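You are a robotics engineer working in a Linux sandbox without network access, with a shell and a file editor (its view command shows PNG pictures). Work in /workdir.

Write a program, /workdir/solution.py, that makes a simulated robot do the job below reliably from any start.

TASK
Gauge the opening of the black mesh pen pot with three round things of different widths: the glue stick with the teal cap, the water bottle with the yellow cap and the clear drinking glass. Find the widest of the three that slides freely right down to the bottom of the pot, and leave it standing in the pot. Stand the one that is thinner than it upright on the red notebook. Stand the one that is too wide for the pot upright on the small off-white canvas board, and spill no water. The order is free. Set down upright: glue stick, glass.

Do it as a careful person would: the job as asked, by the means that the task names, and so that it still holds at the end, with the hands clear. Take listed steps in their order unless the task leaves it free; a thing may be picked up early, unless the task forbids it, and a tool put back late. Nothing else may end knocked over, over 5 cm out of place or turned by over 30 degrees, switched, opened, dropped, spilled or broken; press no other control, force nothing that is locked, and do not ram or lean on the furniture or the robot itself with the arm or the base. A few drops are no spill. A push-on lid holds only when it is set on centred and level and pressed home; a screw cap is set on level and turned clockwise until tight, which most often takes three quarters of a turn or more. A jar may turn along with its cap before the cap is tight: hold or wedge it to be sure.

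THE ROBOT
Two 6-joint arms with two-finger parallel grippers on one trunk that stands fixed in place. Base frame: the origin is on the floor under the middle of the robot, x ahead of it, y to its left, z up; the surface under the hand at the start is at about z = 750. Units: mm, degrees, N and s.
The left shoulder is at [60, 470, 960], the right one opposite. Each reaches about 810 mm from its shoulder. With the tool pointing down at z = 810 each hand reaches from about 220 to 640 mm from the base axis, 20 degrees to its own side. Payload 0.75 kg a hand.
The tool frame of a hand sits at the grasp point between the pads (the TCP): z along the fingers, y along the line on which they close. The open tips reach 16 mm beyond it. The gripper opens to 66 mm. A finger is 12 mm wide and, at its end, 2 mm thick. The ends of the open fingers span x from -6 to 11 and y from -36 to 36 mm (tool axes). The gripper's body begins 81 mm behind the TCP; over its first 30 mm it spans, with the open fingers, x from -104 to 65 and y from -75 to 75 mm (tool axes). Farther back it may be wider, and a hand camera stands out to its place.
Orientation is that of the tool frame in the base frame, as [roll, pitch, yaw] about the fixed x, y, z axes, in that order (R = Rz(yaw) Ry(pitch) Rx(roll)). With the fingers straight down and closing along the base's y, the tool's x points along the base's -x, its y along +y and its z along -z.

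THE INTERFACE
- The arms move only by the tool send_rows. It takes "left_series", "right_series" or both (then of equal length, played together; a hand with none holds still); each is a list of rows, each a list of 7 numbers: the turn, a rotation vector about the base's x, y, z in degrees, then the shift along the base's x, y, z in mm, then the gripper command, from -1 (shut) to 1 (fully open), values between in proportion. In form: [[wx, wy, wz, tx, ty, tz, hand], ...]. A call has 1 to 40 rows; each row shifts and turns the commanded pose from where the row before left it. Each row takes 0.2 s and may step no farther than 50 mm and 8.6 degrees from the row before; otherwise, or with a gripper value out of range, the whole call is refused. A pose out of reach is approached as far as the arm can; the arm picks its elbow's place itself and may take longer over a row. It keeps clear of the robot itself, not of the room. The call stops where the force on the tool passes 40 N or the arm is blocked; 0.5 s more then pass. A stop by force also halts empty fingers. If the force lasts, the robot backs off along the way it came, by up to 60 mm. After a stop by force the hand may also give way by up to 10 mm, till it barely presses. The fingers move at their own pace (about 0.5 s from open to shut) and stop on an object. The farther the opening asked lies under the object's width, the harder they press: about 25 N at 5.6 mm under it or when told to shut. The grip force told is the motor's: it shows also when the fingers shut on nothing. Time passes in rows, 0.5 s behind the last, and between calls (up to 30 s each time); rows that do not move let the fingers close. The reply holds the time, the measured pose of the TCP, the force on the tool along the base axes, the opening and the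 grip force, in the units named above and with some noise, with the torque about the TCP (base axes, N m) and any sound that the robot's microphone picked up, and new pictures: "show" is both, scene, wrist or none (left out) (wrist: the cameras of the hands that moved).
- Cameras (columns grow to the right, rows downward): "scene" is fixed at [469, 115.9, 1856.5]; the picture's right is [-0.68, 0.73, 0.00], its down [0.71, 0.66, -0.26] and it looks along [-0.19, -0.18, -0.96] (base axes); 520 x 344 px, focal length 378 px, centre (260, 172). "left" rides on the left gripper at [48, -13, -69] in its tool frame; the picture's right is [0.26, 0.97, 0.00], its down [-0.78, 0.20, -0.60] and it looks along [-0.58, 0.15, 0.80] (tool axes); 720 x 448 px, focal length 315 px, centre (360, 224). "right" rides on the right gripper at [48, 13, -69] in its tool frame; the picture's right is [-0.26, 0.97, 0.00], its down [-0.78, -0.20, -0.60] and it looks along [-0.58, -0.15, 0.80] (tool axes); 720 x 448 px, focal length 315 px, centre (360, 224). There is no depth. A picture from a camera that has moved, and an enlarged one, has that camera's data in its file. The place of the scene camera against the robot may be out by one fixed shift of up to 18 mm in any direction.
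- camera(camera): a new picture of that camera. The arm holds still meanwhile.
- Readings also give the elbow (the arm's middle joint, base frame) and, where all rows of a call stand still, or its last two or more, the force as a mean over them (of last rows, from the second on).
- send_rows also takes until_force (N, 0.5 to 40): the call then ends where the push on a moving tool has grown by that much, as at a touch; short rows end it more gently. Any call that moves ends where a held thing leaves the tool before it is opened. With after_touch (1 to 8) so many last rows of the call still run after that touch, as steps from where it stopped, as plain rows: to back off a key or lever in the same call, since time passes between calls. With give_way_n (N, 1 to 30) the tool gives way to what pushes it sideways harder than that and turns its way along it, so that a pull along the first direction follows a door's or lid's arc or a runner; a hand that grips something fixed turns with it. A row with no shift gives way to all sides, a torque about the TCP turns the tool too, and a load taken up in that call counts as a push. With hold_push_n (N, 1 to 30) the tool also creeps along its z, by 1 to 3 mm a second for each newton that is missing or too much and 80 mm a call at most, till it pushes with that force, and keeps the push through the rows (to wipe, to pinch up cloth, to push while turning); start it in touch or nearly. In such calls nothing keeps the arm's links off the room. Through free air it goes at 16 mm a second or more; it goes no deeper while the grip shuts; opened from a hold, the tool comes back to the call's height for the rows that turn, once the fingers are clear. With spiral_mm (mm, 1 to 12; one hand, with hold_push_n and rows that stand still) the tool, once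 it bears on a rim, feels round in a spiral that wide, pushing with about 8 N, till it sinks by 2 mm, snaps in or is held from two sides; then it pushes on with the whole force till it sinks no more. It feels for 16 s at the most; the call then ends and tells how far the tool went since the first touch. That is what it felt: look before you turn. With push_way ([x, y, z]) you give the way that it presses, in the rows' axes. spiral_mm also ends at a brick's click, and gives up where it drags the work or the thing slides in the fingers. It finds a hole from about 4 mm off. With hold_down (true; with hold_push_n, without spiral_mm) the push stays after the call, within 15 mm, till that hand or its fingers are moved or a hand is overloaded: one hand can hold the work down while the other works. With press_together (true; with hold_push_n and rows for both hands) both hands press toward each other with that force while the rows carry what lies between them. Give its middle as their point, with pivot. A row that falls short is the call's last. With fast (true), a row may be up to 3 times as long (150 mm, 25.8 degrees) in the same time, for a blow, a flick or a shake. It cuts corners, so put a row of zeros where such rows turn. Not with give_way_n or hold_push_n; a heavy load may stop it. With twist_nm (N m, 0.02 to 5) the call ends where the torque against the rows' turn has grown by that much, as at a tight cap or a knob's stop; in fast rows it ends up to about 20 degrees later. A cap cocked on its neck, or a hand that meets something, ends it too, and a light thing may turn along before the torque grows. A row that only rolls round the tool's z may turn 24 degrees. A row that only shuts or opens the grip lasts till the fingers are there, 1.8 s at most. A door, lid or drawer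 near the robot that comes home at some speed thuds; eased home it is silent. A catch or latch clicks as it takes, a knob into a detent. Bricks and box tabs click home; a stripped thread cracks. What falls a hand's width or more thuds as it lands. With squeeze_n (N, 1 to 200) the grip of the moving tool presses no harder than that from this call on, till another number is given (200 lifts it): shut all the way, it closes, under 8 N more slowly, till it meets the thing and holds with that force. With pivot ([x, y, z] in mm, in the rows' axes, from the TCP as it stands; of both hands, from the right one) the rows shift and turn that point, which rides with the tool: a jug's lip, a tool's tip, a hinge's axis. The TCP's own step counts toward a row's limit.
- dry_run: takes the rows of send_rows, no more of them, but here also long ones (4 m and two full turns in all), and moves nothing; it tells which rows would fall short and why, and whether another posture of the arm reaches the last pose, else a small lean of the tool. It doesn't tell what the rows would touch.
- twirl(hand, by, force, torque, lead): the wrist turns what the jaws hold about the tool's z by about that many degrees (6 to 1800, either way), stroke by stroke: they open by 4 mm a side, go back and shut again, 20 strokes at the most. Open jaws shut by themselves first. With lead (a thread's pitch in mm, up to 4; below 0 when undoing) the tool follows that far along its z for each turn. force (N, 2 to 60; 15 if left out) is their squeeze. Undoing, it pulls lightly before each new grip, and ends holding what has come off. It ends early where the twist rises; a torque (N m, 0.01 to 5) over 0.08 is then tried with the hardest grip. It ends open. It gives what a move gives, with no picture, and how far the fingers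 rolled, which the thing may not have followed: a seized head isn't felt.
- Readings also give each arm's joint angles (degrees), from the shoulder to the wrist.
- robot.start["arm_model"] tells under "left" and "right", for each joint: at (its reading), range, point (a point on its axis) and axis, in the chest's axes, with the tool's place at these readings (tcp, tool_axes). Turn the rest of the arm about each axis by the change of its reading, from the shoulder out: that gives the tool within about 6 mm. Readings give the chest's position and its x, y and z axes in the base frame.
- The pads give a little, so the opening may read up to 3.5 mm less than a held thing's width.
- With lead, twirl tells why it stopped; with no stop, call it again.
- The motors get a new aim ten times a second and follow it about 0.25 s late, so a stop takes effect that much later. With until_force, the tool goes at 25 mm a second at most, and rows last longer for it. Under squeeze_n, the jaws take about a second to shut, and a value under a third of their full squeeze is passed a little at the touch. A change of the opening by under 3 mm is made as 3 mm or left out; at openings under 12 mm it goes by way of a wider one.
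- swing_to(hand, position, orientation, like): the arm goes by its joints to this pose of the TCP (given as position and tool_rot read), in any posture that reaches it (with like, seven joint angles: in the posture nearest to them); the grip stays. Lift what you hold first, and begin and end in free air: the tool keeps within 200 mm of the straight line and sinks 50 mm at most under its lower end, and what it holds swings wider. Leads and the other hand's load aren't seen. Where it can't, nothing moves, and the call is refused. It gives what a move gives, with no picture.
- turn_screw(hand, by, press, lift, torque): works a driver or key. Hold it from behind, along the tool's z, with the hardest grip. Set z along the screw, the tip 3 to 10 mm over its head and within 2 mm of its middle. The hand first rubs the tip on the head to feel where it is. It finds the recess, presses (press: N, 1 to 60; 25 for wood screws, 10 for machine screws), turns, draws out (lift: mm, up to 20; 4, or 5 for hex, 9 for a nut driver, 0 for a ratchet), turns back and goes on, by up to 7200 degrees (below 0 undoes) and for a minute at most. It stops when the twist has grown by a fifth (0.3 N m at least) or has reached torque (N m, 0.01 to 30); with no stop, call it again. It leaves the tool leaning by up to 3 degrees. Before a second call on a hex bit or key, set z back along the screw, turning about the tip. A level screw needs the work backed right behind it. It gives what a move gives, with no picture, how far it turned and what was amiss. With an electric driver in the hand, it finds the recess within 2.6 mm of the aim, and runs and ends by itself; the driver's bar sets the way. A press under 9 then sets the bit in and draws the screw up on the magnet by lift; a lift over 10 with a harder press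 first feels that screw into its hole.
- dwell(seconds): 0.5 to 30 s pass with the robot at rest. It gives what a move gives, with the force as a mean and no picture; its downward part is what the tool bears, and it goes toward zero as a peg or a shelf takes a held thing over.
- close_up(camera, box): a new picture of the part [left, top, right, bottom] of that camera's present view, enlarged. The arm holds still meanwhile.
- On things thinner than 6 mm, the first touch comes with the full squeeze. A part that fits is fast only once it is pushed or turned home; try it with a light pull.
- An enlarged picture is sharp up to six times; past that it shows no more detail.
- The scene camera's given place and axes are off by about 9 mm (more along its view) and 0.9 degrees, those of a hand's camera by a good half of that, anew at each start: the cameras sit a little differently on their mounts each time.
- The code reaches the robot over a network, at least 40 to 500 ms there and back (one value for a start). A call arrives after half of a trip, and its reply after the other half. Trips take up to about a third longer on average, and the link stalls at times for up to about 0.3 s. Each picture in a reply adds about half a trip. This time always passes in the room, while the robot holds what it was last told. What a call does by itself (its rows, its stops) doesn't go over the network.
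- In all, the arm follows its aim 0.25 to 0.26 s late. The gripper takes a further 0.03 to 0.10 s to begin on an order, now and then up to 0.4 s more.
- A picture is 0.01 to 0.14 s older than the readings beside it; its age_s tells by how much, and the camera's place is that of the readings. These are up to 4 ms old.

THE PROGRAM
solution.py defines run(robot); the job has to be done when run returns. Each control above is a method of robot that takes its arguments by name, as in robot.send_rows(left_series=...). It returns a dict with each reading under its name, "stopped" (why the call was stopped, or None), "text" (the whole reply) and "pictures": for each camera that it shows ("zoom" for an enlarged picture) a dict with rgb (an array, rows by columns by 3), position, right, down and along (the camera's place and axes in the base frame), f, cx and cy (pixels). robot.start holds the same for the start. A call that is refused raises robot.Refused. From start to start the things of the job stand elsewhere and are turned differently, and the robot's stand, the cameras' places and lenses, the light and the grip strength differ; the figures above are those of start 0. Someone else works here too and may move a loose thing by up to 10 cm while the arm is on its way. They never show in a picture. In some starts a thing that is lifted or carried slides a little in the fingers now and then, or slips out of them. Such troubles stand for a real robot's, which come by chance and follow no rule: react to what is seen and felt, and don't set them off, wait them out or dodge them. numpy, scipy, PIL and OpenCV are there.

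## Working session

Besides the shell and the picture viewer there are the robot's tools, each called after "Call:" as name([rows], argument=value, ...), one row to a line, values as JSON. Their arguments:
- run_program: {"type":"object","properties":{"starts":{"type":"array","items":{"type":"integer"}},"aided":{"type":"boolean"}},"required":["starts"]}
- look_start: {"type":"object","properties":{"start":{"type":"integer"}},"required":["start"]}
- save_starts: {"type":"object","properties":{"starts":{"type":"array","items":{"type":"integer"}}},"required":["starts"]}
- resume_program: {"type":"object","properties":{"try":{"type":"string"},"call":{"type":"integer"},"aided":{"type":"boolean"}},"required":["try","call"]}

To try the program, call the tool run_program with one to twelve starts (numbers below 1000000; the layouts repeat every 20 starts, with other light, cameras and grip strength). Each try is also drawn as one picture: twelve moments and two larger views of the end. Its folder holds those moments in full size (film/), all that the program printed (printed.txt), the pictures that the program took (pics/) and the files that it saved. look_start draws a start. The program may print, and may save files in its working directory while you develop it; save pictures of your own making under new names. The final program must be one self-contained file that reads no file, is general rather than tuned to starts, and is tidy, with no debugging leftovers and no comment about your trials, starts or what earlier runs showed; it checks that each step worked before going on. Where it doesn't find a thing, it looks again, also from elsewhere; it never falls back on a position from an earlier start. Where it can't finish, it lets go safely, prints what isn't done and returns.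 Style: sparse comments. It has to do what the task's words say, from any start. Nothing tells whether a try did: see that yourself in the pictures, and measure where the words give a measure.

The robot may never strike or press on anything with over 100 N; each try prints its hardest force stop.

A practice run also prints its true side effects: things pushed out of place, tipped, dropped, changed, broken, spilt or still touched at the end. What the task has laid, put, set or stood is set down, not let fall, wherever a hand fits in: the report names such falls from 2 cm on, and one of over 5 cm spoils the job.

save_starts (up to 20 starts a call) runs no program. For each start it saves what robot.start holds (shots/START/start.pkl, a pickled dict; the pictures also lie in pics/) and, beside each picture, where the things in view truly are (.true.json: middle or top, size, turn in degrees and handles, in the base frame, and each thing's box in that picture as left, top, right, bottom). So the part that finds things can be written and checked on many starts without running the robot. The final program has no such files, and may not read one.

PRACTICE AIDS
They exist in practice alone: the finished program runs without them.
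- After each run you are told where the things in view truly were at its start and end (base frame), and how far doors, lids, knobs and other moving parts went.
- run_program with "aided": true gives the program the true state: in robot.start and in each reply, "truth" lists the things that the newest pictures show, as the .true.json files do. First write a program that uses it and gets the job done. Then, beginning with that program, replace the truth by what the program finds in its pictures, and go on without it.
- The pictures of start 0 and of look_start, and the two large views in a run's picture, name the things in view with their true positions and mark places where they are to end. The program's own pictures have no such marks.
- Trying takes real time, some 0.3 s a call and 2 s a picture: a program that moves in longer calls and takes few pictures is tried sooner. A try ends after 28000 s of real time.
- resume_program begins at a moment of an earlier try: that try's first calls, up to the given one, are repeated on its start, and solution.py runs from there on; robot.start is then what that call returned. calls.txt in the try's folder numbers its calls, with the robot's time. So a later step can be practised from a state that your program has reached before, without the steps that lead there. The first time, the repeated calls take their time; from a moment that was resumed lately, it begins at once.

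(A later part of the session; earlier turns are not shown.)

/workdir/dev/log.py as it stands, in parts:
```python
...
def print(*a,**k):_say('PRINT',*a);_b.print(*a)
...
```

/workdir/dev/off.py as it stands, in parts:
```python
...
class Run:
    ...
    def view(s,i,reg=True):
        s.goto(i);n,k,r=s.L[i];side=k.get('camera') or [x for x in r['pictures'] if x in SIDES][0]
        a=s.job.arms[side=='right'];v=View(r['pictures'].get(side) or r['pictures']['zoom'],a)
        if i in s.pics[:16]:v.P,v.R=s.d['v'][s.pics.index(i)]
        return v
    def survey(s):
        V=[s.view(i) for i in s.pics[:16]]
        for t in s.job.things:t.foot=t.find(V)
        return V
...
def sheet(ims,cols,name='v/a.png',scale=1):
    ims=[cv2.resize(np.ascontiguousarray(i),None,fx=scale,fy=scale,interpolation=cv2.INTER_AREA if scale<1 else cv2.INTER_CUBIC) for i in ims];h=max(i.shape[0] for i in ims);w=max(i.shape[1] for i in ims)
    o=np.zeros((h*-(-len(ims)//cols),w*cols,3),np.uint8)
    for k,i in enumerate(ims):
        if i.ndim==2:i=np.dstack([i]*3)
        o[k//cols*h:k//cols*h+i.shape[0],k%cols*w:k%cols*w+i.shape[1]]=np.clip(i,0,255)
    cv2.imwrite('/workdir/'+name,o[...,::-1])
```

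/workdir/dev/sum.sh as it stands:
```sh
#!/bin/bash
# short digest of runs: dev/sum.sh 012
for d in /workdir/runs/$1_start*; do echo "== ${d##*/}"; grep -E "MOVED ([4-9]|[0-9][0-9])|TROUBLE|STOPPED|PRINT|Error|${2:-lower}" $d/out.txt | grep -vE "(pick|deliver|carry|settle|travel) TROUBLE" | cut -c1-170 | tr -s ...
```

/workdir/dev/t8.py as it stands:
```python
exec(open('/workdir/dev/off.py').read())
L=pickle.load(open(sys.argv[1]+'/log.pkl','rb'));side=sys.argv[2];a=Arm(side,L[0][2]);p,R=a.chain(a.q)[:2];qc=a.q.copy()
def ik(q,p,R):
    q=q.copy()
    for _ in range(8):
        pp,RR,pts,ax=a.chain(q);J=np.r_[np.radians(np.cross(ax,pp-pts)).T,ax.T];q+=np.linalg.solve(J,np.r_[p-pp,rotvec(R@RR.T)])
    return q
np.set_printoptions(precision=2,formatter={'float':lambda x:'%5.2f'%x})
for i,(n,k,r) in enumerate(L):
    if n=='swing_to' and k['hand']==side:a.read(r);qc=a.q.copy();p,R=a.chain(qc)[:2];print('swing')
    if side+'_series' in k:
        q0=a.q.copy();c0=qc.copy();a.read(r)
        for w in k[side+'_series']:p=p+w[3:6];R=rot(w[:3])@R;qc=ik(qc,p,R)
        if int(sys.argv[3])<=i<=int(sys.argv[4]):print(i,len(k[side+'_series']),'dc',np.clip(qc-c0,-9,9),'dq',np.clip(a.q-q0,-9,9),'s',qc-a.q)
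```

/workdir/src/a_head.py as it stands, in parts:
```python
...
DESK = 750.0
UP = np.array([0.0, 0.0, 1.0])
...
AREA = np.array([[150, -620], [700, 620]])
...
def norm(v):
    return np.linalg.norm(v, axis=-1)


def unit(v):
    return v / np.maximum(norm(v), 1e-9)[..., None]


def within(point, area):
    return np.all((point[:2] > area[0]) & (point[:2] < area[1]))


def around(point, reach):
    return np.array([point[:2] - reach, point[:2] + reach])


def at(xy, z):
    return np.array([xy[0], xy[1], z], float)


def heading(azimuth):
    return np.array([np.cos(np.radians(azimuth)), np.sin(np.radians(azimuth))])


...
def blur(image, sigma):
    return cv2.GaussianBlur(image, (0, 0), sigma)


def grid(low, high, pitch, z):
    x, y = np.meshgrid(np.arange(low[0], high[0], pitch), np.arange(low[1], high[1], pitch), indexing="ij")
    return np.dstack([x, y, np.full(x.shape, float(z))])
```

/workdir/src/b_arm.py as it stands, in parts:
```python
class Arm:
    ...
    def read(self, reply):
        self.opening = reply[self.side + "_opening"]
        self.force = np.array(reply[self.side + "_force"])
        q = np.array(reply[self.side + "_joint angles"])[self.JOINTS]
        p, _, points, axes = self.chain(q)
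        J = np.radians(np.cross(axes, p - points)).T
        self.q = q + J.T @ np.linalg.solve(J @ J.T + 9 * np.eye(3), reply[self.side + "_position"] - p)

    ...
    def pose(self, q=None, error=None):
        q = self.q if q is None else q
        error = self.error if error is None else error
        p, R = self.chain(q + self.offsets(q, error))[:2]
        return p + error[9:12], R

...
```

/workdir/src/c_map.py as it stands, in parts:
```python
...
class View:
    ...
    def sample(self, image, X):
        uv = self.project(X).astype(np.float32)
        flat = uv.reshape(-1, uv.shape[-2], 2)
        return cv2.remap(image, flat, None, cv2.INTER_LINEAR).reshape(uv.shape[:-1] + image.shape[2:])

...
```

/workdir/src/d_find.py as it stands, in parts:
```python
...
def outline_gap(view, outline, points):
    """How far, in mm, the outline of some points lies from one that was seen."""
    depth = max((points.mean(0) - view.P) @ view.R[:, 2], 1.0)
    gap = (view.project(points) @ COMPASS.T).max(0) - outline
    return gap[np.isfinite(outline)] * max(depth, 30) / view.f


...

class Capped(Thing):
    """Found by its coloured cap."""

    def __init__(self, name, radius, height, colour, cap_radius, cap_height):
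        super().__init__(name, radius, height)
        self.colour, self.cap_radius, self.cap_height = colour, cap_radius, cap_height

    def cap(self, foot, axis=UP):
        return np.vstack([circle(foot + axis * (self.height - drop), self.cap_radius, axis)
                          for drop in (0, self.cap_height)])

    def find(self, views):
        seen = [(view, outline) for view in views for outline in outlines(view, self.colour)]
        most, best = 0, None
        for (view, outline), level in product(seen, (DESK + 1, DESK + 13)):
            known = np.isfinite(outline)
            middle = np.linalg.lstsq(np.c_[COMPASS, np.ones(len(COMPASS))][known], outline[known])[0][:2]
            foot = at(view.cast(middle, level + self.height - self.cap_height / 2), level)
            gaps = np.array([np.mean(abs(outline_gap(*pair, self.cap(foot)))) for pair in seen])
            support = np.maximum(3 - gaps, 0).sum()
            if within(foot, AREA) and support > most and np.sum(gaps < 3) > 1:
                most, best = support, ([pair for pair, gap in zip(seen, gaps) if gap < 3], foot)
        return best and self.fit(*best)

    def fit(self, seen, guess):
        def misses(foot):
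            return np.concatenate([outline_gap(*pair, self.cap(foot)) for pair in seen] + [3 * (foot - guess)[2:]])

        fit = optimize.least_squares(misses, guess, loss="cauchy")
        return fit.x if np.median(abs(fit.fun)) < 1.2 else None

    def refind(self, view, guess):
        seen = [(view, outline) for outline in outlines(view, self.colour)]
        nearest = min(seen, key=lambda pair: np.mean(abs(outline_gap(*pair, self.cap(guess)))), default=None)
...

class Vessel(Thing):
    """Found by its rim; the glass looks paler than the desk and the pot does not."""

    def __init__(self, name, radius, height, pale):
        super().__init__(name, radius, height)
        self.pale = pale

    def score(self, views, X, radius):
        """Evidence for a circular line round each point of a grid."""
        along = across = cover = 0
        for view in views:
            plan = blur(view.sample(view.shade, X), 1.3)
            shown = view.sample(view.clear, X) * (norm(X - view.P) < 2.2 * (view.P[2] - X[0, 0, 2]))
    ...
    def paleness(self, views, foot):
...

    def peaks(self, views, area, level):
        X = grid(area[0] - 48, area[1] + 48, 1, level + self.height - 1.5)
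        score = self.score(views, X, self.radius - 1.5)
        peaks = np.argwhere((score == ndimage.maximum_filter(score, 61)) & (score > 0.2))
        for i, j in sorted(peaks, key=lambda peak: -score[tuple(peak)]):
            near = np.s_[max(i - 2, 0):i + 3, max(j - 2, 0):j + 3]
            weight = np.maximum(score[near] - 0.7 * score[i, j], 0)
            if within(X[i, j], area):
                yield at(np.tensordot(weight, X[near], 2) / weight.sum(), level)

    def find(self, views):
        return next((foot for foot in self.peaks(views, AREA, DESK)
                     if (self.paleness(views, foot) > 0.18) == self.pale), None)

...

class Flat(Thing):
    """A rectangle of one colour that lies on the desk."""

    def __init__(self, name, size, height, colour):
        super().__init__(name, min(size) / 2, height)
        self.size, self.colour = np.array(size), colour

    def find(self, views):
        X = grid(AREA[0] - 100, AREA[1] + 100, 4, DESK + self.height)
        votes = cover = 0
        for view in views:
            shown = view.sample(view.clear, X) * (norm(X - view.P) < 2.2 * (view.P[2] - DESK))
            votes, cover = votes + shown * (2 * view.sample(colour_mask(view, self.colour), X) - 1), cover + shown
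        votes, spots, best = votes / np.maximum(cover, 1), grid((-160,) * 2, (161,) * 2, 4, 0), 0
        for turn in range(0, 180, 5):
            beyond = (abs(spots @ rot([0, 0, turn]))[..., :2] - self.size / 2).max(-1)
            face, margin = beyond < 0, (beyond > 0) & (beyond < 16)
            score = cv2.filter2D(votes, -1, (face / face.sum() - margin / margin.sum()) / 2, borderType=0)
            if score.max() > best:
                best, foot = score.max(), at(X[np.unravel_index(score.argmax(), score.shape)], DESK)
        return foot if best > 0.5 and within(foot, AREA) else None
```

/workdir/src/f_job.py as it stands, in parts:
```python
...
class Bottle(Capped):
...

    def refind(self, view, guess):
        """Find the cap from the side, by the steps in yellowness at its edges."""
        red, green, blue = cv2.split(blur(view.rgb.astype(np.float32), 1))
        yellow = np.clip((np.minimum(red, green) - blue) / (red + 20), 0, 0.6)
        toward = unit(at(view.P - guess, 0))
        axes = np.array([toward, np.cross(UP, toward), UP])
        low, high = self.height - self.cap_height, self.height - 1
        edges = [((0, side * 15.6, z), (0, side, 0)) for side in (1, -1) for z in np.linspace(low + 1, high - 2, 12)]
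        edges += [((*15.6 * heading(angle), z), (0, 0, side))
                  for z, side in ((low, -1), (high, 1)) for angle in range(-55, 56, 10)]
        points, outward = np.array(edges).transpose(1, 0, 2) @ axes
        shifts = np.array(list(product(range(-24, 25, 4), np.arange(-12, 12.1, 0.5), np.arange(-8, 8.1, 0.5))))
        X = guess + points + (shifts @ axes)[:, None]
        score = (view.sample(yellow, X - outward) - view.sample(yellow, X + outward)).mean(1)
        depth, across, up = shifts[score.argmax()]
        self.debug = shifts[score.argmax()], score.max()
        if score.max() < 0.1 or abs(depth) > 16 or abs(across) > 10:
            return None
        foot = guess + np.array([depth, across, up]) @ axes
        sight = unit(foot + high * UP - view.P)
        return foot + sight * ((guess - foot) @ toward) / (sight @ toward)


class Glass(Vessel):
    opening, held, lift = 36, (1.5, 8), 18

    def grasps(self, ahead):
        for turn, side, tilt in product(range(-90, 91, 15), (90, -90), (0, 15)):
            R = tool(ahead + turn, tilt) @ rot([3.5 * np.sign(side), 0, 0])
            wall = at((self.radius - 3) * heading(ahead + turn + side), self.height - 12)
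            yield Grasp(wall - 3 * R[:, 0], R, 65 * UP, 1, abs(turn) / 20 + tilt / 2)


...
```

Call:
run_program(starts=[6,7,8,9,10,11], aided=true)

```text
start 6: the program ran to its end; ended at 113 s after 49 calls; force stops 0; side effects: none; picture: runs/013_start6/film.png
truly, at the start (base frame, mm): glue stick middle [314.0, 208.0, 798.0], turned -47.0 degrees; notebook middle [318.0, 358.0, 756.0], turned -82.0 degrees; water bottle middle [354.0, -47.0, 856.0], turned -104.0 degrees; pen pot middle [415.0, 109.0, 799.0], turned -25.0 degrees; brush water glass middle [253.0, -44.0, 796.0], turned 162.0 degrees; small canvas board middle [391.0, -251.0, 751.0], turned -120.0 degrees; lid middle [354.0, -47.0, 960.0], turned -104.0 degrees; clear ruler middle [565.0, -21.0, 764.0], turned 92.0 degrees; short yellow pencil middle [576.0, -1.0, 768.0], turned 71.0 degrees; art brush middle [515.0, 400.0, 755.0], turned -91.0 degrees; white eraser middle [530.0, -255.0, 756.0], turned -65.0 degrees; drawing of the hut middle [605.0, 0.0, 763.0], its own corners [[710.0, -149.0, 763.0], [710.0, 148.0, 763.0], [500.0, 148.0, 763.0], [500.0, -149.0, 763.0]], 100% lying open; green writing pad middle [610.0, -2.0, 761.0], turned 93.0 degrees; art brush middle [555.0, 400.0, 755.0], turned -88.0 degrees
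truly, at the end (base frame, mm): glue stick middle [318.0, 353.0, 811.0], turned -26.0 degrees; notebook middle [318.0, 358.0, 756.0], turned -82.0 degrees; water bottle middle [354.0, -47.0, 856.0], turned -104.0 degrees; pen pot middle [415.0, 109.0, 799.0], turned -25.0 degrees; brush water glass middle [253.0, -44.0, 796.0], turned 162.0 degrees; small canvas board middle [391.0, -251.0, 751.0], turned -120.0 degrees; art brush middle [515.0, 400.0, 755.0], turned -91.0 degrees; art brush middle [555.0, 400.0, 755.0], turned -88.0 degrees; watercolour box middle [655.0, 385.0, 757.0], turned -90.0 degrees; lid middle [354.0, -47.0, 960.0], turned -104.0 degrees; green soft lead pencil middle [495.0, -400.0, 754.0], turned 86.0 degrees; watercolour box lid middle [730.0, 385.0, 813.0], turned to 115.0 degrees (shut 0.0, open 115.0); white eraser middle [530.0, -255.0, 756.0], turned -65.0 degrees; long set square middle [549.0, -566.0, 751.0], turned -86.0 degrees
truly, parts that move: watercolour box lid turns from 0 (shut) to 115 (open) degrees: 115 at the start, 115 to 115 on the way, 115 at the end
CRASH

start 7: the program ran to its end; ended at 212 s after 103 calls; force stops 0; side effects: water bottle/cap is still touched; picture: runs/013_start7/film.png
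truly, at the start (base frame, mm): glue stick middle [533.0, 98.0, 798.0], turned -71.0 degrees; notebook middle [379.0, 387.0, 756.0], turned 100.0 degrees; water bottle middle [494.0, -101.0, 856.0], turned 12.0 degrees; pen pot middle [415.0, -2.0, 799.0], turned -99.0 degrees; brush water glass middle [445.0, -217.0, 796.0], turned 11.0 degrees; small canvas board middle [386.0, -408.0, 751.0], turned -157.0 degrees; lid middle [494.0, -101.0, 960.0], turned 12.0 degrees; lamp shade middle [684.0, -58.0, 1272.0], turned to -0.0 degrees (shut -50.0, open 50.0)
truly, at the end (base frame, mm): glue stick middle [383.0, 387.0, 811.0], turned -47.0 degrees; notebook middle [379.0, 387.0, 756.0], turned 100.0 degrees; water bottle middle [497.0, -98.0, 975.0], turned 12.0 degrees; pen pot middle [415.0, -2.0, 799.0], turned -99.0 degrees; brush water glass middle [388.0, -409.0, 799.0], turned -19.0 degrees; small canvas board middle [386.0, -408.0, 751.0], turned -157.0 degrees; lid middle [500.0, -99.0, 1079.0], turned 12.0 degrees; lamp shade middle [684.0, -58.0, 1272.0], turned to -0.0 degrees (shut -50.0, open 50.0); short yellow pencil middle [626.0, -101.0, 768.0], turned 71.0 degrees; clear ruler middle [615.0, -121.0, 764.0], turned 92.0 degrees; drawing of the hut middle [655.0, -100.0, 763.0], its own corners [[760.0, -249.0, 763.0], [760.0, 48.0, 763.0], [550.0, 48.0, 763.0], [550.0, -249.0, 763.0]], 100% lying open; green writing pad middle [660.0, -102.0, 761.0], turned 93.0 degrees; blue lap board middle [668.0, -101.0, 755.0], turned 91.0 degrees; white eraser middle [580.0, -355.0, 756.0], turned -65.0 degrees; art brush middle [565.0, 300.0, 755.0], turned -91.0 degrees
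truly, parts that move: lamp shade turns from -50 (shut) to 50 (open) degrees: -0 at the start, -0 to -0 on the way, -0 at the end; lamp arm turns from -25 (shut) to 45 (open) degrees: -0 at the start, -0 to -0 on the way, -0 at the end; watercolour box lid turns from 0 (shut) to 115 (open) degrees: 115 at the start, 115 to 115 on the way, 115 at the end
CRASH

start 8: the program ran to its end; ended at 236 s after 119 calls; force stops 0; side effects: water bottle/cap is still touched; picture: runs/013_start8/film.png
truly, at the start (base frame, mm): glue stick middle [370.0, 64.0, 798.0], turned -143.0 degrees; notebook middle [348.0, 368.0, 756.0], turned -110.0 degrees; water bottle middle [309.0, -26.0, 856.0], turned 0.0 degrees; pen pot middle [415.0, 185.0, 799.0], turned 3.0 degrees; brush water glass middle [292.0, -124.0, 796.0], turned -117.0 degrees; small canvas board middle [373.0, -422.0, 751.0], turned 52.0 degrees; lid middle [309.0, -26.0, 960.0], turned 0.0 degrees; clear ruler middle [615.0, -71.0, 764.0], turned 92.0 degrees; short yellow pencil middle [626.0, -51.0, 768.0], turned 71.0 degrees; drawing of the hut middle [655.0, -50.0, 763.0], its own corners [[760.0, -198.0, 763.0], [760.0, 99.0, 763.0], [550.0, 98.0, 763.0], [550.0, -199.0, 763.0]], 100% lying open; white eraser middle [580.0, -305.0, 756.0], turned -65.0 degrees; green writing pad middle [660.0, -52.0, 761.0], turned 93.0 degrees; lamp shade middle [684.0, -8.0, 1272.0], turned to -0.0 degrees (shut -50.0, open 50.0); blue lap board middle [668.0, -51.0, 755.0], turned 91.0 degrees
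truly, at the end (base frame, mm): glue stick middle [349.0, 361.0, 811.0], turned -114.0 degrees; notebook middle [352.0, 382.0, 756.0], turned -110.0 degrees; water bottle middle [313.0, -28.0, 975.0], turned 0.0 degrees; pen pot middle [415.0, 185.0, 799.0], turned 3.0 degrees; brush water glass middle [376.0, -420.0, 799.0], turned -173.0 degrees; small canvas board middle [373.0, -422.0, 751.0], turned 52.0 degrees; lid middle [313.0, -28.0, 1079.0], turned 0.0 degrees; green soft lead pencil middle [545.0, -450.0, 754.0], turned 86.0 degrees; lamp shade middle [684.0, -8.0, 1272.0], turned to -0.0 degrees (shut -50.0, open 50.0); clear ruler middle [615.0, -71.0, 764.0], turned 92.0 degrees; short yellow pencil middle [626.0, -51.0, 768.0], turned 71.0 degrees; white eraser middle [580.0, -305.0, 756.0], turned -65.0 degrees
truly, parts that move: lamp shade turns from -50 (shut) to 50 (open) degrees: -0 at the start, -0 to -0 on the way, -0 at the end; watercolour box lid turns from 0 (shut) to 115 (open) degrees: 115 at the start, 115 to 115 on the way, 115 at the end; lamp arm turns from -25 (shut) to 45 (open) degrees: -0 at the start, -0 to -0 on the way, -0 at the end; shavings drawer slides from 0 (shut) to 50 (open) mm: 0 at the start, 0 to 0 on the way, 0 at the end
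CRASH

start 9: the program ran to its end; ended at 66 s after 26 calls; force stops 0; side effects: none; picture: runs/013_start9/film.png
truly, at the start (base frame, mm): glue stick middle [499.0, 117.0, 798.0], turned -86.0 degrees; notebook middle [374.0, 341.0, 756.0], turned -160.0 degrees; water bottle middle [379.0, 4.0, 856.0], turned 118.0 degrees; pen pot middle [411.0, 120.0, 799.0], turned 40.0 degrees; brush water glass middle [316.0, -211.0, 796.0], turned 29.0 degrees; small canvas board middle [346.0, -417.0, 751.0], turned 103.0 degrees; lid middle [379.0, 4.0, 960.0], turned 118.0 degrees; white eraser middle [580.0, -305.0, 756.0], turned -65.0 degrees; clear ruler middle [615.0, -71.0, 764.0], turned 92.0 degrees; short yellow pencil middle [626.0, -51.0, 768.0], turned 71.0 degrees; art brush middle [565.0, 350.0, 755.0], turned -91.0 degrees; drawing of the hut middle [655.0, -50.0, 763.0], its own corners [[760.0, -198.0, 763.0], [760.0, 99.0, 763.0], [550.0, 98.0, 763.0], [550.0, -199.0, 763.0]], 100% lying open; green writing pad middle [660.0, -52.0, 761.0], turned 93.0 degrees; art brush middle [605.0, 350.0, 755.0], turned -88.0 degrees
truly, at the end (base frame, mm): glue stick middle [499.0, 117.0, 798.0], turned -86.0 degrees; notebook middle [374.0, 341.0, 756.0], turned -160.0 degrees; water bottle middle [379.0, 4.0, 856.0], turned 118.0 degrees; pen pot middle [411.0, 120.0, 799.0], turned 40.0 degrees; brush water glass middle [316.0, -211.0, 796.0], turned 29.0 degrees; small canvas board middle [346.0, -417.0, 751.0], turned 103.0 degrees; lid middle [379.0, 4.0, 960.0], turned 118.0 degrees; art brush middle [565.0, 350.0, 755.0], turned -91.0 degrees; green soft lead pencil middle [545.0, -450.0, 754.0], turned 86.0 degrees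; art brush middle [605.0, 350.0, 755.0], turned -88.0 degrees
truly, parts that move: watercolour box lid turns from 0 (shut) to 115 (open) degrees: 115 at the start, 115 to 115 on the way, 115 at the end
CRASH

start 10: the program ran to its end; ended at 146 s after 73 calls; force stops 0; side effects: water glass is still touched; picture: runs/013_start10/film.png
truly, at the start (base frame, mm): glue stick middle [442.0, 101.0, 798.0], turned -86.0 degrees; notebook middle [364.0, 286.0, 756.0], turned -133.0 degrees; water bottle middle [409.0, -251.0, 856.0], turned -50.0 degrees; pen pot middle [342.0, -30.0, 799.0], turned -162.0 degrees; brush water glass middle [294.0, -228.0, 796.0], turned 154.0 degrees; small canvas board middle [321.0, -422.0, 751.0], turned 158.0 degrees; lid middle [409.0, -251.0, 960.0], turned -50.0 degrees; white eraser middle [580.0, -355.0, 756.0], turned -65.0 degrees; clear ruler middle [615.0, -121.0, 764.0], turned 92.0 degrees; art brush middle [565.0, 300.0, 755.0], turned -91.0 degrees; short yellow pencil middle [626.0, -101.0, 768.0], turned 71.0 degrees; green soft lead pencil middle [545.0, -500.0, 754.0], turned 86.0 degrees; art brush middle [605.0, 300.0, 755.0], turned -88.0 degrees; drawing of the hut middle [655.0, -100.0, 763.0], its own corners [[760.0, -248.0, 763.0], [760.0, 49.0, 763.0], [550.0, 48.0, 763.0], [550.0, -249.0, 763.0]], 100% lying open; lamp shade middle [684.0, -58.0, 1272.0], turned to -0.0 degrees (shut -50.0, open 50.0); green writing pad middle [660.0, -102.0, 761.0], turned 93.0 degrees
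truly, at the end (base frame, mm): glue stick middle [364.0, 282.0, 811.0], turned -74.0 degrees; notebook middle [364.0, 286.0, 756.0], turned -133.0 degrees; water bottle middle [409.0, -251.0, 856.0], turned -50.0 degrees; pen pot middle [342.0, -30.0, 799.0], turned -162.0 degrees; brush water glass middle [292.0, -228.0, 813.0], turned 151.0 degrees; small canvas board middle [321.0, -422.0, 751.0], turned 158.0 degrees; lid middle [409.0, -251.0, 960.0], turned -50.0 degrees; white eraser middle [580.0, -355.0, 756.0], turned -65.0 degrees; clear ruler middle [615.0, -121.0, 764.0], turned 92.0 degrees; short yellow pencil middle [626.0, -101.0, 768.0], turned 71.0 degrees; drawing of the hut middle [655.0, -100.0, 763.0], its own corners [[760.0, -248.0, 763.0], [760.0, 49.0, 763.0], [550.0, 48.0, 763.0], [550.0, -249.0, 763.0]], 100% lying open; green writing pad middle [660.0, -102.0, 761.0], turned 93.0 degrees; blue lap board middle [668.0, -101.0, 755.0], turned 91.0 degrees; green soft lead pencil middle [545.0, -500.0, 754.0], turned 86.0 degrees; art brush middle [565.0, 300.0, 755.0], turned -91.0 degrees
truly, parts that move: lamp shade turns from -50 (shut) to 50 (open) degrees: -0 at the start, -0 to -0 on the way, -0 at the end; lamp arm turns from -25 (shut) to 45 (open) degrees: -0 at the start, -0 to -0 on the way, -0 at the end; watercolour box lid turns from 0 (shut) to 115 (open) degrees: 115 at the start, 115 to 115 on the way, 115 at the end
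CRASH

start 11: the program ran to its end; ended at 213 s after 101 calls; force stops 0; side effects: water bottle/cap is still touched; picture: runs/013_start11/film.png
truly, at the start (base frame, mm): glue stick middle [536.0, 173.0, 798.0], turned -60.0 degrees; notebook middle [438.0, 439.0, 756.0], turned -90.0 degrees; water bottle middle [368.0, 20.0, 856.0], turned -60.0 degrees; pen pot middle [409.0, 176.0, 799.0], turned -99.0 degrees; brush water glass middle [367.0, -258.0, 796.0], turned 107.0 degrees; small canvas board middle [401.0, -390.0, 751.0], turned -167.0 degrees; lid middle [368.0, 20.0, 960.0], turned -60.0 degrees; clear ruler middle [665.0, -21.0, 764.0], turned 92.0 degrees; white eraser middle [630.0, -255.0, 756.0], turned -65.0 degrees; short yellow pencil middle [676.0, -1.0, 768.0], turned 71.0 degrees
truly, at the end (base frame, mm): glue stick middle [438.0, 435.0, 811.0], turned -33.0 degrees; notebook middle [438.0, 439.0, 756.0], turned -90.0 degrees; water bottle middle [369.0, 18.0, 974.0], turned -59.0 degrees; pen pot middle [409.0, 176.0, 799.0], turned -99.0 degrees; brush water glass middle [401.0, -390.0, 799.0], turned 85.0 degrees; small canvas board middle [401.0, -390.0, 751.0], turned -167.0 degrees; lid middle [369.0, 18.0, 1078.0], turned -59.0 degrees; lamp shade middle [734.0, 42.0, 1272.0], turned to -0.0 degrees (shut -50.0, open 50.0); clear ruler middle [665.0, -21.0, 764.0], turned 92.0 degrees; short yellow pencil middle [676.0, -1.0, 768.0], turned 71.0 degrees
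truly, parts that move: lamp shade turns from -50 (shut) to 50 (open) degrees: -0 at the start, -0 to -0 on the way, -0 at the end; watercolour box lid turns from 0 (shut) to 115 (open) degrees: 115 at the start, 115 to 115 on the way, 115 at the end; lamp arm turns from -25 (shut) to 45 (open) degrees: -0 at the start, -0 to -0 on the way, -0 at the end
CRASH
```

```bash
cd /workdir && dev/sum.sh 013
```

```text
== 013_start10
 117 c56 lower left ([356.6 281. 840.6]) -> -0.1 
== 013_start11
 119 c52 lower left ([433.1 436.7 841. ]) -> -0.3 
 166 c78 lower right ([ 395.5 -351.9 832.4]) -> -0.8 
== 013_start6
 106 c45 lower left ([309.4 357.1 839.9]) -> -0.6 
AttributeError: 'NoneType' object has no attribute 'arm'
== 013_start7
 122 c54 lower left ([380. 387.5 842.9]) -> -0.9 
 168 c80 lower right ([ 376.8 -443.8 833.2]) -> 14.7 
== 013_start8
 115 c53 ~ book [352 382 750 0] MOVED 14
 124 c59 lower left ([351.9 359.8 839.5]) -> 13.6 
 192 c97 lower right ([ 340.7 -449.1 831.4]) -> 0.9 
== 013_start9
```

```bash
cd /workdir && for s in 6 7 8 9 10 11; do echo == $s; grep -E "TROUBLE|Trouble:|plan " runs/013_start$s/out.txt | tr -s ' ' | cut -c1-140; done; sed -n '/pick glue/,/release left/p' runs/013_start8/out.txt | tr -s ' '; sed -n '/carry right/,/release right/p' runs/013_start7/out.txt | tr -s ' '
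```

```text
== 6
 46 c24 plan glue stick [310. 356. 763.] (left right) -> plan(27 left cost 0.1) 
 113 c49 plan glass [ 386. -248. 753.] (left right) -> 
== 7
 46 c24 plan glue stick [378. 388. 763.] (left right) -> plan(19 left cost 3.0) 
 128 c58 plan glass [ 386. -408. 753.] (left right) -> plan(23 right cost 1.5) 
 174 c84 plan water bottle [413. -1. 754.] (left right) -> plan(23 right cost 0.0) 
 212 c103 carry TROUBLE there is no free way
 212 c103 deliver TROUBLE there is no free way
<run_path>.Trouble: there is no free way
== 8
 45 c24 plan glue stick [354. 360. 763.] (left right) -> plan(-10 left cost 5.4) 
 130 c63 plan glass [ 370. -424. 753.] (left right) -> plan(22 right cost 3.0) 
 198 c101 plan water bottle [418.6 181.8 754. ] (left right) -> plan(23 left cost 0.0) 
 236 c119 carry TROUBLE there is no free way
 236 c119 deliver TROUBLE there is no free way
<run_path>.Trouble: there is no free way
== 9
 42 c24 plan glue stick [366. 336. 763.] (left right) -> plan(10 left cost 1.0) 
 66 c26 travel TROUBLE there is no free way
 66 c26 pick TROUBLE there is no free way
 66 c26 deliver TROUBLE there is no free way
<run_path>.Trouble: there is no free way
== 10
 44 c24 plan glue stick [358. 280. 763.] (left right) -> plan(23 left cost 0.1) 
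 123 c60 plan glass [ 318. -424. 753.] (left right) -> plan(6 right cost 0.0) 
 146 c73 carry TROUBLE there is no free way
 146 c73 deliver TROUBLE there is no free way
<run_path>.Trouble: there is no free way
== 11
 47 c24 plan glue stick [434. 436. 763.] (left right) -> plan(20 left cost 0.1) 
 126 c56 plan glass [ 402. -388. 753.] (left right) -> plan(26 right cost 0.0) 
 172 c82 plan water bottle [407.1 177.1 754. ] (left right) -> plan(23 left cost 0.0) 
 212 c101 carry TROUBLE there is no free way
 212 c101 deliver TROUBLE there is no free way
<run_path>.Trouble: there is no free way
 95 c43 pick glue stick left grasp -> 
 98 c44 ~ stick [370 63 760 1] 
 99 c45 ~ stick [367 67 762 1] 
 99 c45 settle -> err [-0.8 1.7 -0.8] 0.4 calls 1
 99 c46 check_hold left -> o 23.2 foot [371.9 62.6 775.4]
 103 c47 ~ stick [324 121 768 1] 
 103 c48 check_hold left -> o 23.2 foot [330.4 116.8 781.1]
 107 c49 ~ stick [283 176 767 1] 
 107 c50 check_hold left -> o 23.2 foot [289.7 172.7 780.3]
 111 c51 ~ stick [306 237 765 1] 
 111 c52 check_hold left -> o 23.2 foot [313.2 234.2 780.8]
 115 c53 ~ stick [322 299 763 0] 
 115 c53 ~ book [352 382 750 0] MOVED 14
 115 c54 check_hold left -> o 23.2 foot [329.7 295.7 778.2]
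 119 c55 ~ stick [349 360 763 0] 
 119 c56 check_hold left -> o 23.2 foot [357.8 357. 778.4]
 120 c57 ~ stick [348 361 763 2] 
 120 c57 settle -> err [ 2.1 -0.7 2.2] 0.7 calls 1
 120 c57 carry left ([351.9 359.8 852.5]) -> 
 124 c59 lower left ([351.9 359.8 839.5]) -> 13.6 
 126 c61 ~ stick [349 361 763 0] 
 130 c62 release left [ 0. 0. 70.] -> 
 164 c78 carry right ([ 376.8 -443.8 848.2]) -> 
 168 c80 lower right ([ 376.8 -443.8 833.2]) -> 14.7 
 174 c83 release right [ 0. 0. 65.] -> 
```

```bash
cd /workdir && python3 - <<'E'
exec(open('/workdir/dev/off.py').read())
r=Run('runs/013_start8')
for i in (42,44,45):
    print(i,{k:v for k,v in r.L[i][2].items() if k in('time','left_opening','left_grip_force','left_position','stopped')},len(r.L[i][1].get('left_series',[])))
print([l for l in r.L[44][2]['text'].split('\n') if not l.startswith(('left','right','chest'))][:6])
ims=[r.view(i).rgb for i in (43,46,52)]
r=Run('runs/013_start7');P=r.pics
ims+=[r.view(i).rgb for i in (77,P[-2],P[-1])]
sheet(ims,3,scale=.8)
E
python3 dev/t8.py runs/013_start7 right 66 82 | sed 's/dc.*dq/dq/'
```

```text
42 {'stopped': None, 'time': 94.6, 'left_position': [369.6, 69.1, 825.0], 'left_opening': 23.3, 'left_grip_force': 32.8} 3
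44 {'stopped': None, 'time': 97.6, 'left_position': [371.8, 67.0, 847.8], 'left_opening': 23.2, 'left_grip_force': 33.0} 10
45 {'stopped': None, 'time': 99.1, 'left_position': [368.9, 70.9, 850.1], 'left_opening': 23.2, 'left_grip_force': 32.8} 4
['time: 97.6']
66 9 dq [-0.12  4.10  1.02  0.59 -5.29 -0.70] s [ 0.14  1.17 -0.68 -0.47 -0.16  0.53]
68 3 dq [-0.01  0.00  0.09  0.10 -0.11 -0.00] s [ 0.15  1.17 -0.76 -0.57 -0.05  0.53]
70 8 dq [ 0.01 -0.66 -1.59 -0.50  2.69  0.90] s [ 0.14 -1.88 -1.15 -0.20  0.25  0.13]
71 4 dq [-0.02 -1.40  1.10  0.59  0.00 -1.40] s [ 0.15 -1.67 -0.56 -0.41  0.28  0.57]
73 14 dq [-6.09 -8.31  9.00 -0.20 -5.20  1.50] s [-0.06 -1.18 -0.80 -0.26  0.08  0.58]
75 14 dq [-8.54 -6.23  9.00  0.63 -2.98 -1.40] s [ 0.11 -0.85 -0.36 -0.56 -0.55  0.67]
77 15 dq [-9.00 -5.00  7.98 -0.63 -3.12 -2.00] s [ 0.04 -0.57 -0.41 -0.45 -0.42  0.52]
79 5 dq [-0.60  0.21  0.14  0.80 -0.28 -0.80] s [ 0.36  2.08 -0.42 -0.50 -0.74  0.88]
80 5 dq [ 0.12  0.00  0.02 -0.19 -0.09  0.30] s [ 0.75  2.92 -0.40 -0.96 -1.22  1.20]
82 3 dq [ 0.13 -0.09  0.06 -0.19 -0.03  0.20] s [ 0.62  3.01 -0.45 -0.77 -1.19  1.00]
swingTraceback (most recent call last):
  File "<stdin>", line 8, in <module>
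  File "<string>", line 25, in view
IndexError: list index out of range
```

View /workdir/v/a.png

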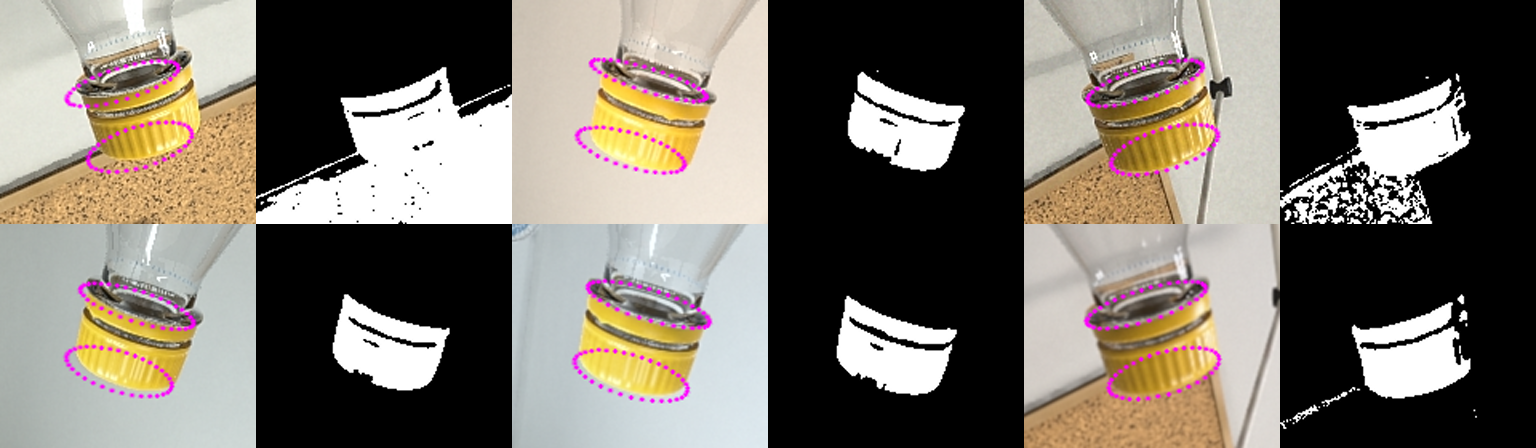

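```bash
cd /workdir && sed -n '/pick glass/,/release right/p' runs/013_start7/out.txt | tr -s ' '; python3 - <<'E'
exec(open('/workdir/dev/off.py').read())
r=Run('runs/013_start8')
ims=[r.view(i).rgb for i in (43,46,52)]
r=Run('runs/013_start7');P=r.pics
ims+=[r.view(i).rgb for i in (69,78,P[-1])]
sheet(ims,3,scale=.8)
E
```

```text
 148 c69 pick glass right grasp -> 
 151 c70 ~ glass [ 448 -218 761 0] 
 152 c71 ~ glass [ 442 -218 768 0] 
 152 c71 settle -> err [-2. -0.4 0. ] 0.6 calls 1
 152 c72 check_hold right -> o 3.7 foot [ 441.6 -217. 768.1]
 156 c73 ~ glass [ 424 -279 756 0] 
 156 c74 check_hold right -> o 3.3 foot [ 422.1 -278.6 771.1]
 160 c75 ~ glass [ 407 -343 758 0] 
 160 c76 check_hold right -> o 3.3 foot [ 405.6 -342. 772.5]
 164 c77 ~ glass [ 388 -408 754 0] 
 164 c78 check_hold right -> o 2.6 foot [ 386.8 -407.7 769.3]
 164 c78 settle -> err [0.3 0.6 1.4] 0.5 calls 0
 164 c78 carry right ([ 376.8 -443.8 848.2]) -> 
 168 c80 lower right ([ 376.8 -443.8 833.2]) -> 14.7 
 174 c83 release right [ 0. 0. 65.] -> 
```

View /workdir/v/a.png

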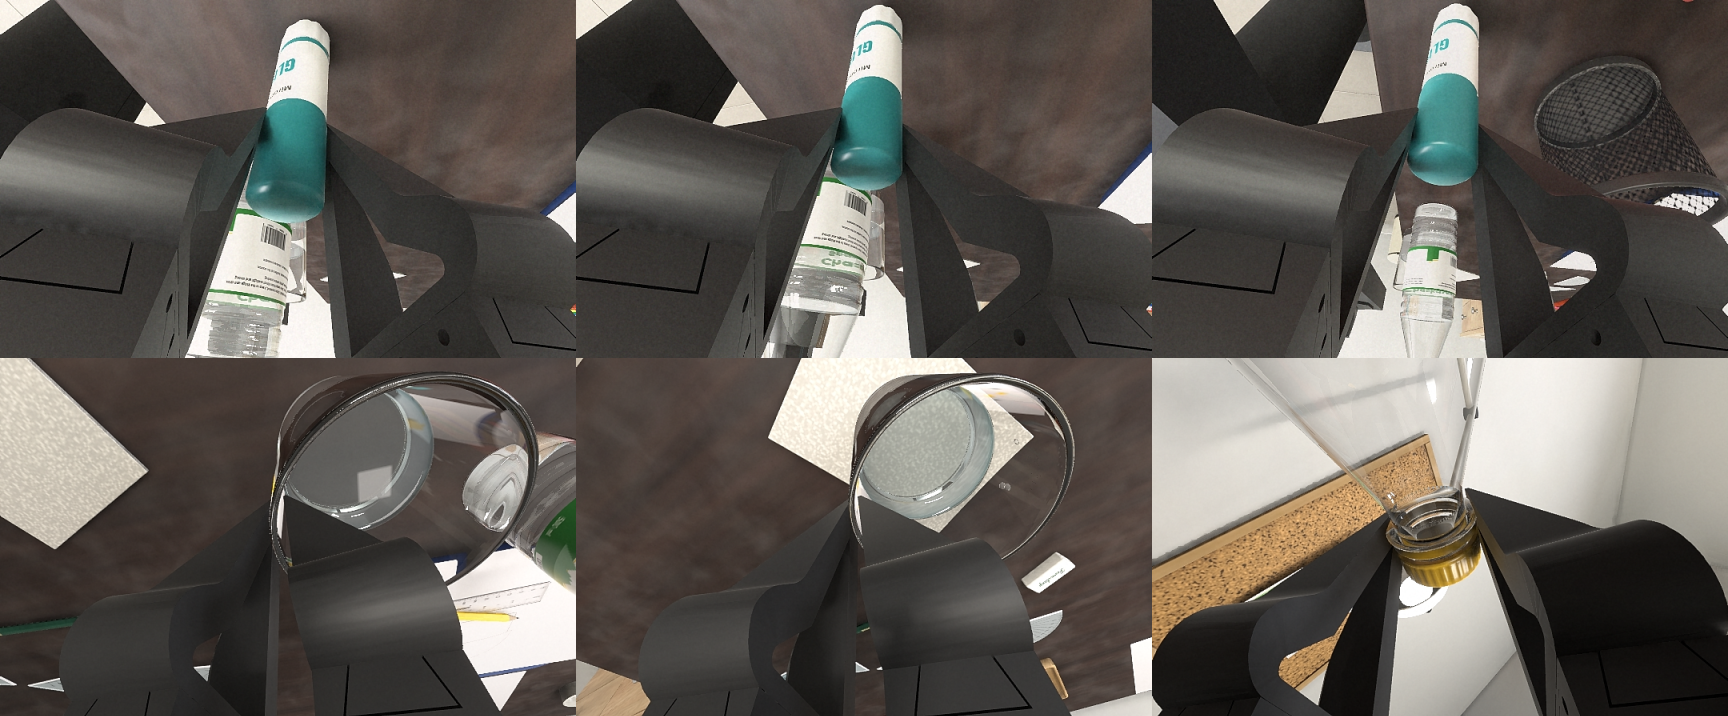

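```bash
cd /workdir && python3 - <<'E'
p='/workdir/src/d_find.py';s=open(p).read()
a=s.index('class Capped')
s=s[:a].rstrip()+'''

    def refind(self, view, guess, shifts):
        """The foot, among some shifts of a guess, that fits a near view best; None if none fits."""
        score = self.evidence(view, guess, shifts)
        best = np.argmax(score * (1 - 0.0008 * norm(shifts) ** 2))
        self.debug = shifts[best], score[best]
        return guess + shifts[best] if score[best] > self.sure else None


'''+s[a:]
a=s.index('        return best and self.fit(*best)');b=s.index('class Vessel')
s=s[:a]+'''        if best is None:
            return None
        seen, guess = best
        return optimize.least_squares(lambda foot: np.concatenate(
            [outline_gap(*pair, self.cap(foot)) for pair in seen] + [(foot - guess)[2:]]), guess, loss="cauchy").x

    def evidence(self, view, guess, shifts):
        """The mean step in colour across the cap's edges."""
        red, green, blue = cv2.split(blur(view.rgb.astype(np.float32), 1))
        tint = (np.minimum(green, blue) - red) / (green + 20) if self.colour == "teal" else (
            np.minimum(red, green) - blue) / (red + 20)
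        toward, r, low = unit(at(view.P - guess, 0)), self.cap_radius - 0.3, self.height - self.cap_height
        edges = [((0, side * r, z), (0, side, 0)) for side in (1, -1) for z in np.linspace(low + 1, self.height - 3, 10)]
        for way in heading(np.arange(-55, 56, 10)).T:
            edges.append((at(r * way, low), -UP))
            above = view.P[2] > guess[2] + self.height
            edges.append((at(-r * way, self.height), at(-0.7 * way, 0.7)) if above else (at(r * way, self.height - 1), UP))
        points, outward = np.array(edges).transpose(1, 0, 2) @ [toward, np.cross(UP, toward), UP]
        X, tint = guess + points + shifts[:, None], np.clip(tint, 0, 0.6)
        return np.mean(view.sample(tint, X - outward) - view.sample(tint, X + outward), 1)


'''+s[b:]
s=s.replace('''    """Found by its coloured cap."""
''','''    """Found by its coloured cap."""

    sure = 0.09
''')
s=s.replace('''the pot does not."""
''','''the pot does not."""

    sure = 0.2
''')
a=s.index('    def peaks(self');b=s.index('class Flat')
s=s[:a]+'''    def find(self, views):
        X = grid(AREA[0] - 48, AREA[1] + 48, 1, DESK + self.height - 1.5)
        score = self.score(views, X, self.radius - 1.5)
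        peaks = np.argwhere((score == ndimage.maximum_filter(score, 61)) & (score > 0.2))
        for i, j in sorted(peaks, key=lambda peak: -score[tuple(peak)]):
            near = np.s_[max(i - 2, 0):i + 3, max(j - 2, 0):j + 3]
            weight = np.maximum(score[near] - 0.7 * score[i, j], 0)
            foot = at(np.tensordot(weight, X[near], 2) / weight.sum(), DESK)
            if within(foot, AREA) and (self.paleness(views, foot) > 0.18) == self.pale:
                return foot
        return None

    def evidence(self, view, guess, shifts):
        result = np.zeros(len(shifts))
        for rise in np.unique(shifts[:, 2]):
            X = grid(*around(guess, 70), 1, guess[2] + rise + self.height - 1.5)
            level = shifts[:, 2] == rise
            result[level] = self.score([view], X, self.radius - 1.5)[tuple(np.rint(shifts[level, :2] + 70).astype(int).T)]
        return result


'''+s[b:]
open(p,'w').write(s)
p='/workdir/src/a_head.py';s=open(p).read()
s=s.replace('def grid(low','''def lattice(across, low, high):
    return np.array(list(product(range(-across, across + 1), range(-across, across + 1), range(low, high + 1))), float)


def grid(low''')
open(p,'w').write(s)
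p='/workdir/src/f_job.py';s=open(p).read()
a=s.index('\n    def refind(self, view, guess)');b=s.index('\n\nclass Glass')
s=s[:a]+s[b:]
open(p,'w').write(s)
E
cat > dev/t9.py <<'E'
exec(open('/workdir/dev/off.py').read())
for path in sorted(glob.glob('runs/013_*')+glob.glob('runs/012_*[025]')):
    r=Run(path);j=r.job;r.survey();o=path[5:]
    for name,n,args in r.d['ev']:
        t=[t for t in j.things if t.name in args]
        if name=='confirm':
            t=t[0];v=r.view(n);f=t.refind(v,t.foot,lattice(14,-3,3));o+=' %s%s%.2f'%(t.name[:3],t.debug[0].astype(int),t.debug[1]);f0=f if f is not None else t.foot;cur=t
            t.refind(v,t.foot+[25,15,0],lattice(14,-3,3));o+='(%.2f)'%t.debug[1];load=None
        if name=='check_hold':
            v=r.view(n);p,R=v.arm.pose()
            if load is None:load=R.T@(f0-p);o+='\n     hold'
            cur.refind(v,p+R@load,lattice(5,-26,4));o+=' %s%.2f'%(cur.debug[0].astype(int),cur.debug[1])
        if name=='release':o+='\n   '
    print(o.replace('  ',' ').replace('[ ','['))
E
python3 dev/t9.py
```

```text
012_start0 glu[-1 1 1]0.38(0.01) glu[-1 1 1]0.37(0.02)
   hold [0 -1 -2]0.30 [0 -1 -2]0.30 [1 -1 -3]0.29 [0 -1 -2]0.27 [-1 0 -1]0.28
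  gla[-1 1 1]0.36(0.16) gla[-1 1 2]0.37(0.14)
   hold [3 2 0]0.26 [2 2 1]0.23 [5 4 0]0.26 [4 4 1]0.28 [5 2 3]0.30
  
012_start2 glu[-1 2 3]0.27(0.01) glu[0 2 2]0.29(0.02)
   hold [1 0 -1]0.24 [0 1 1]0.24 [0 1 1]0.25 [1 1 1]0.24 [1 1 0]0.22
  gla[1 1 0]0.34(0.18) gla[2 1 1]0.35(0.16)
   hold [1 -2 1]0.34 [1 -1 0]0.35 [-3 -5 4]0.36 [-3 -5 4]0.34 [-3 -3 2]0.33
  
012_start5 glu[-2 1 3]0.26(0.01) glu[-3 1 3]0.31(0.01)
   hold [0 -2 -2]0.27 [0 -2 -1]0.25 [0 -2 -2]0.25 [0 -2 -1]0.23 [0 -3 -2]0.23
  gla[1 -2 1]0.36(0.12) gla[1 -2 2]0.35(0.17)
   hold [4 -4 3]0.28 [5 1 -4]0.29 [1 -4 -1]0.25 [1 -3 1]0.26 [3 -1 -4]0.28 [1 0 -1]0.27
  
013_start10 glu[-2 2 3]0.28(0.01) glu[-1 1 1]0.31(0.01)
   hold [-1 1 0]0.29 [0 1 -1]0.28 [-1 1 0]0.27 [-1 1 0]0.26 [0 1 -2]0.27
  gla[0 0 0]0.29(0.13) gla[-3 0 2]0.30(0.15)
   hold [-4 -2 4]0.24 [-1 -4 2]0.25
013_start11 glu[-2 0 2]0.31(0.01) glu[-3 0 3]0.33(0.01)
   hold [1 0 -2]0.29 [1 0 -1]0.28 [1 0 -2]0.30 [1 0 -3]0.30 [0 1 -1]0.28 [1 1 -3]0.30
  gla[0 0 1]0.34(0.20) gla[-1 1 2]0.37(0.18)
   hold [-1 0 0]0.32 [0 0 -1]0.32 [1 -1 -3]0.33 [0 0 0]0.28
  wat[0 -2 1]0.37(0.07) wat[-1 -1 1]0.35(0.06)
   hold [2 -1 2]0.16 [2 -1 2]0.17 [2 1 1]0.16
013_start6 glu[-1 2 3]0.27(0.01) glu[0 2 2]0.28(0.01)
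   hold [0 0 0]0.28 [0 0 -1]0.27 [0 0 0]0.26 [0 0 0]0.26
  
013_start7 glu[0 0 2]0.35(0.08) glu[0 0 1]0.36(0.07)
   hold [-1 -1 1]0.29 [-1 -1 1]0.32 [-2 -1 1]0.29 [-1 -1 1]0.26 [-1 -1 1]0.30 [0 0 0]0.29
  gla[0 -2 3]0.35(0.17) gla[1 -1 1]0.36(0.19)
   hold [-1 2 -5]0.35 [-1 0 -2]0.34 [-1 -1 -11]0.31 [-1 -1 -12]0.34 [-1  2 -14]0.32
  wat[4 2 2]0.27(0.09) wat[4 2 2]0.24(0.08)
   hold [3 3 4]0.11 [1 1 2]0.14 [3 0 3]0.14
013_start8 glu[1 1 2]0.35(0.04) glu[1 1 2]0.35(0.05)
   hold [-1 2 0]0.28 [-1  1 -13]0.31 [-2  1 -13]0.31 [-2  1 -13]0.33 [-3  2 -14]0.30 [-2  2 -14]0.28 [-3  1 -14]0.25
  gla[4 1 -2]0.31(0.21) gla[4 1 -1]0.29(0.25)
   hold [3 -3 2]0.31 [3 -2 1]0.31 [2 -3 1]0.31 [0 -5 3]0.30 [-2 -5 3]0.29 [-1 -4 1]0.31
  wat[2 -2 1]0.35(0.10) wat[1 -1 1]0.34(0.06)
   hold [3 -3 3]0.19 [2 -3 2]0.19 [2 -3 3]0.20
013_start9
```

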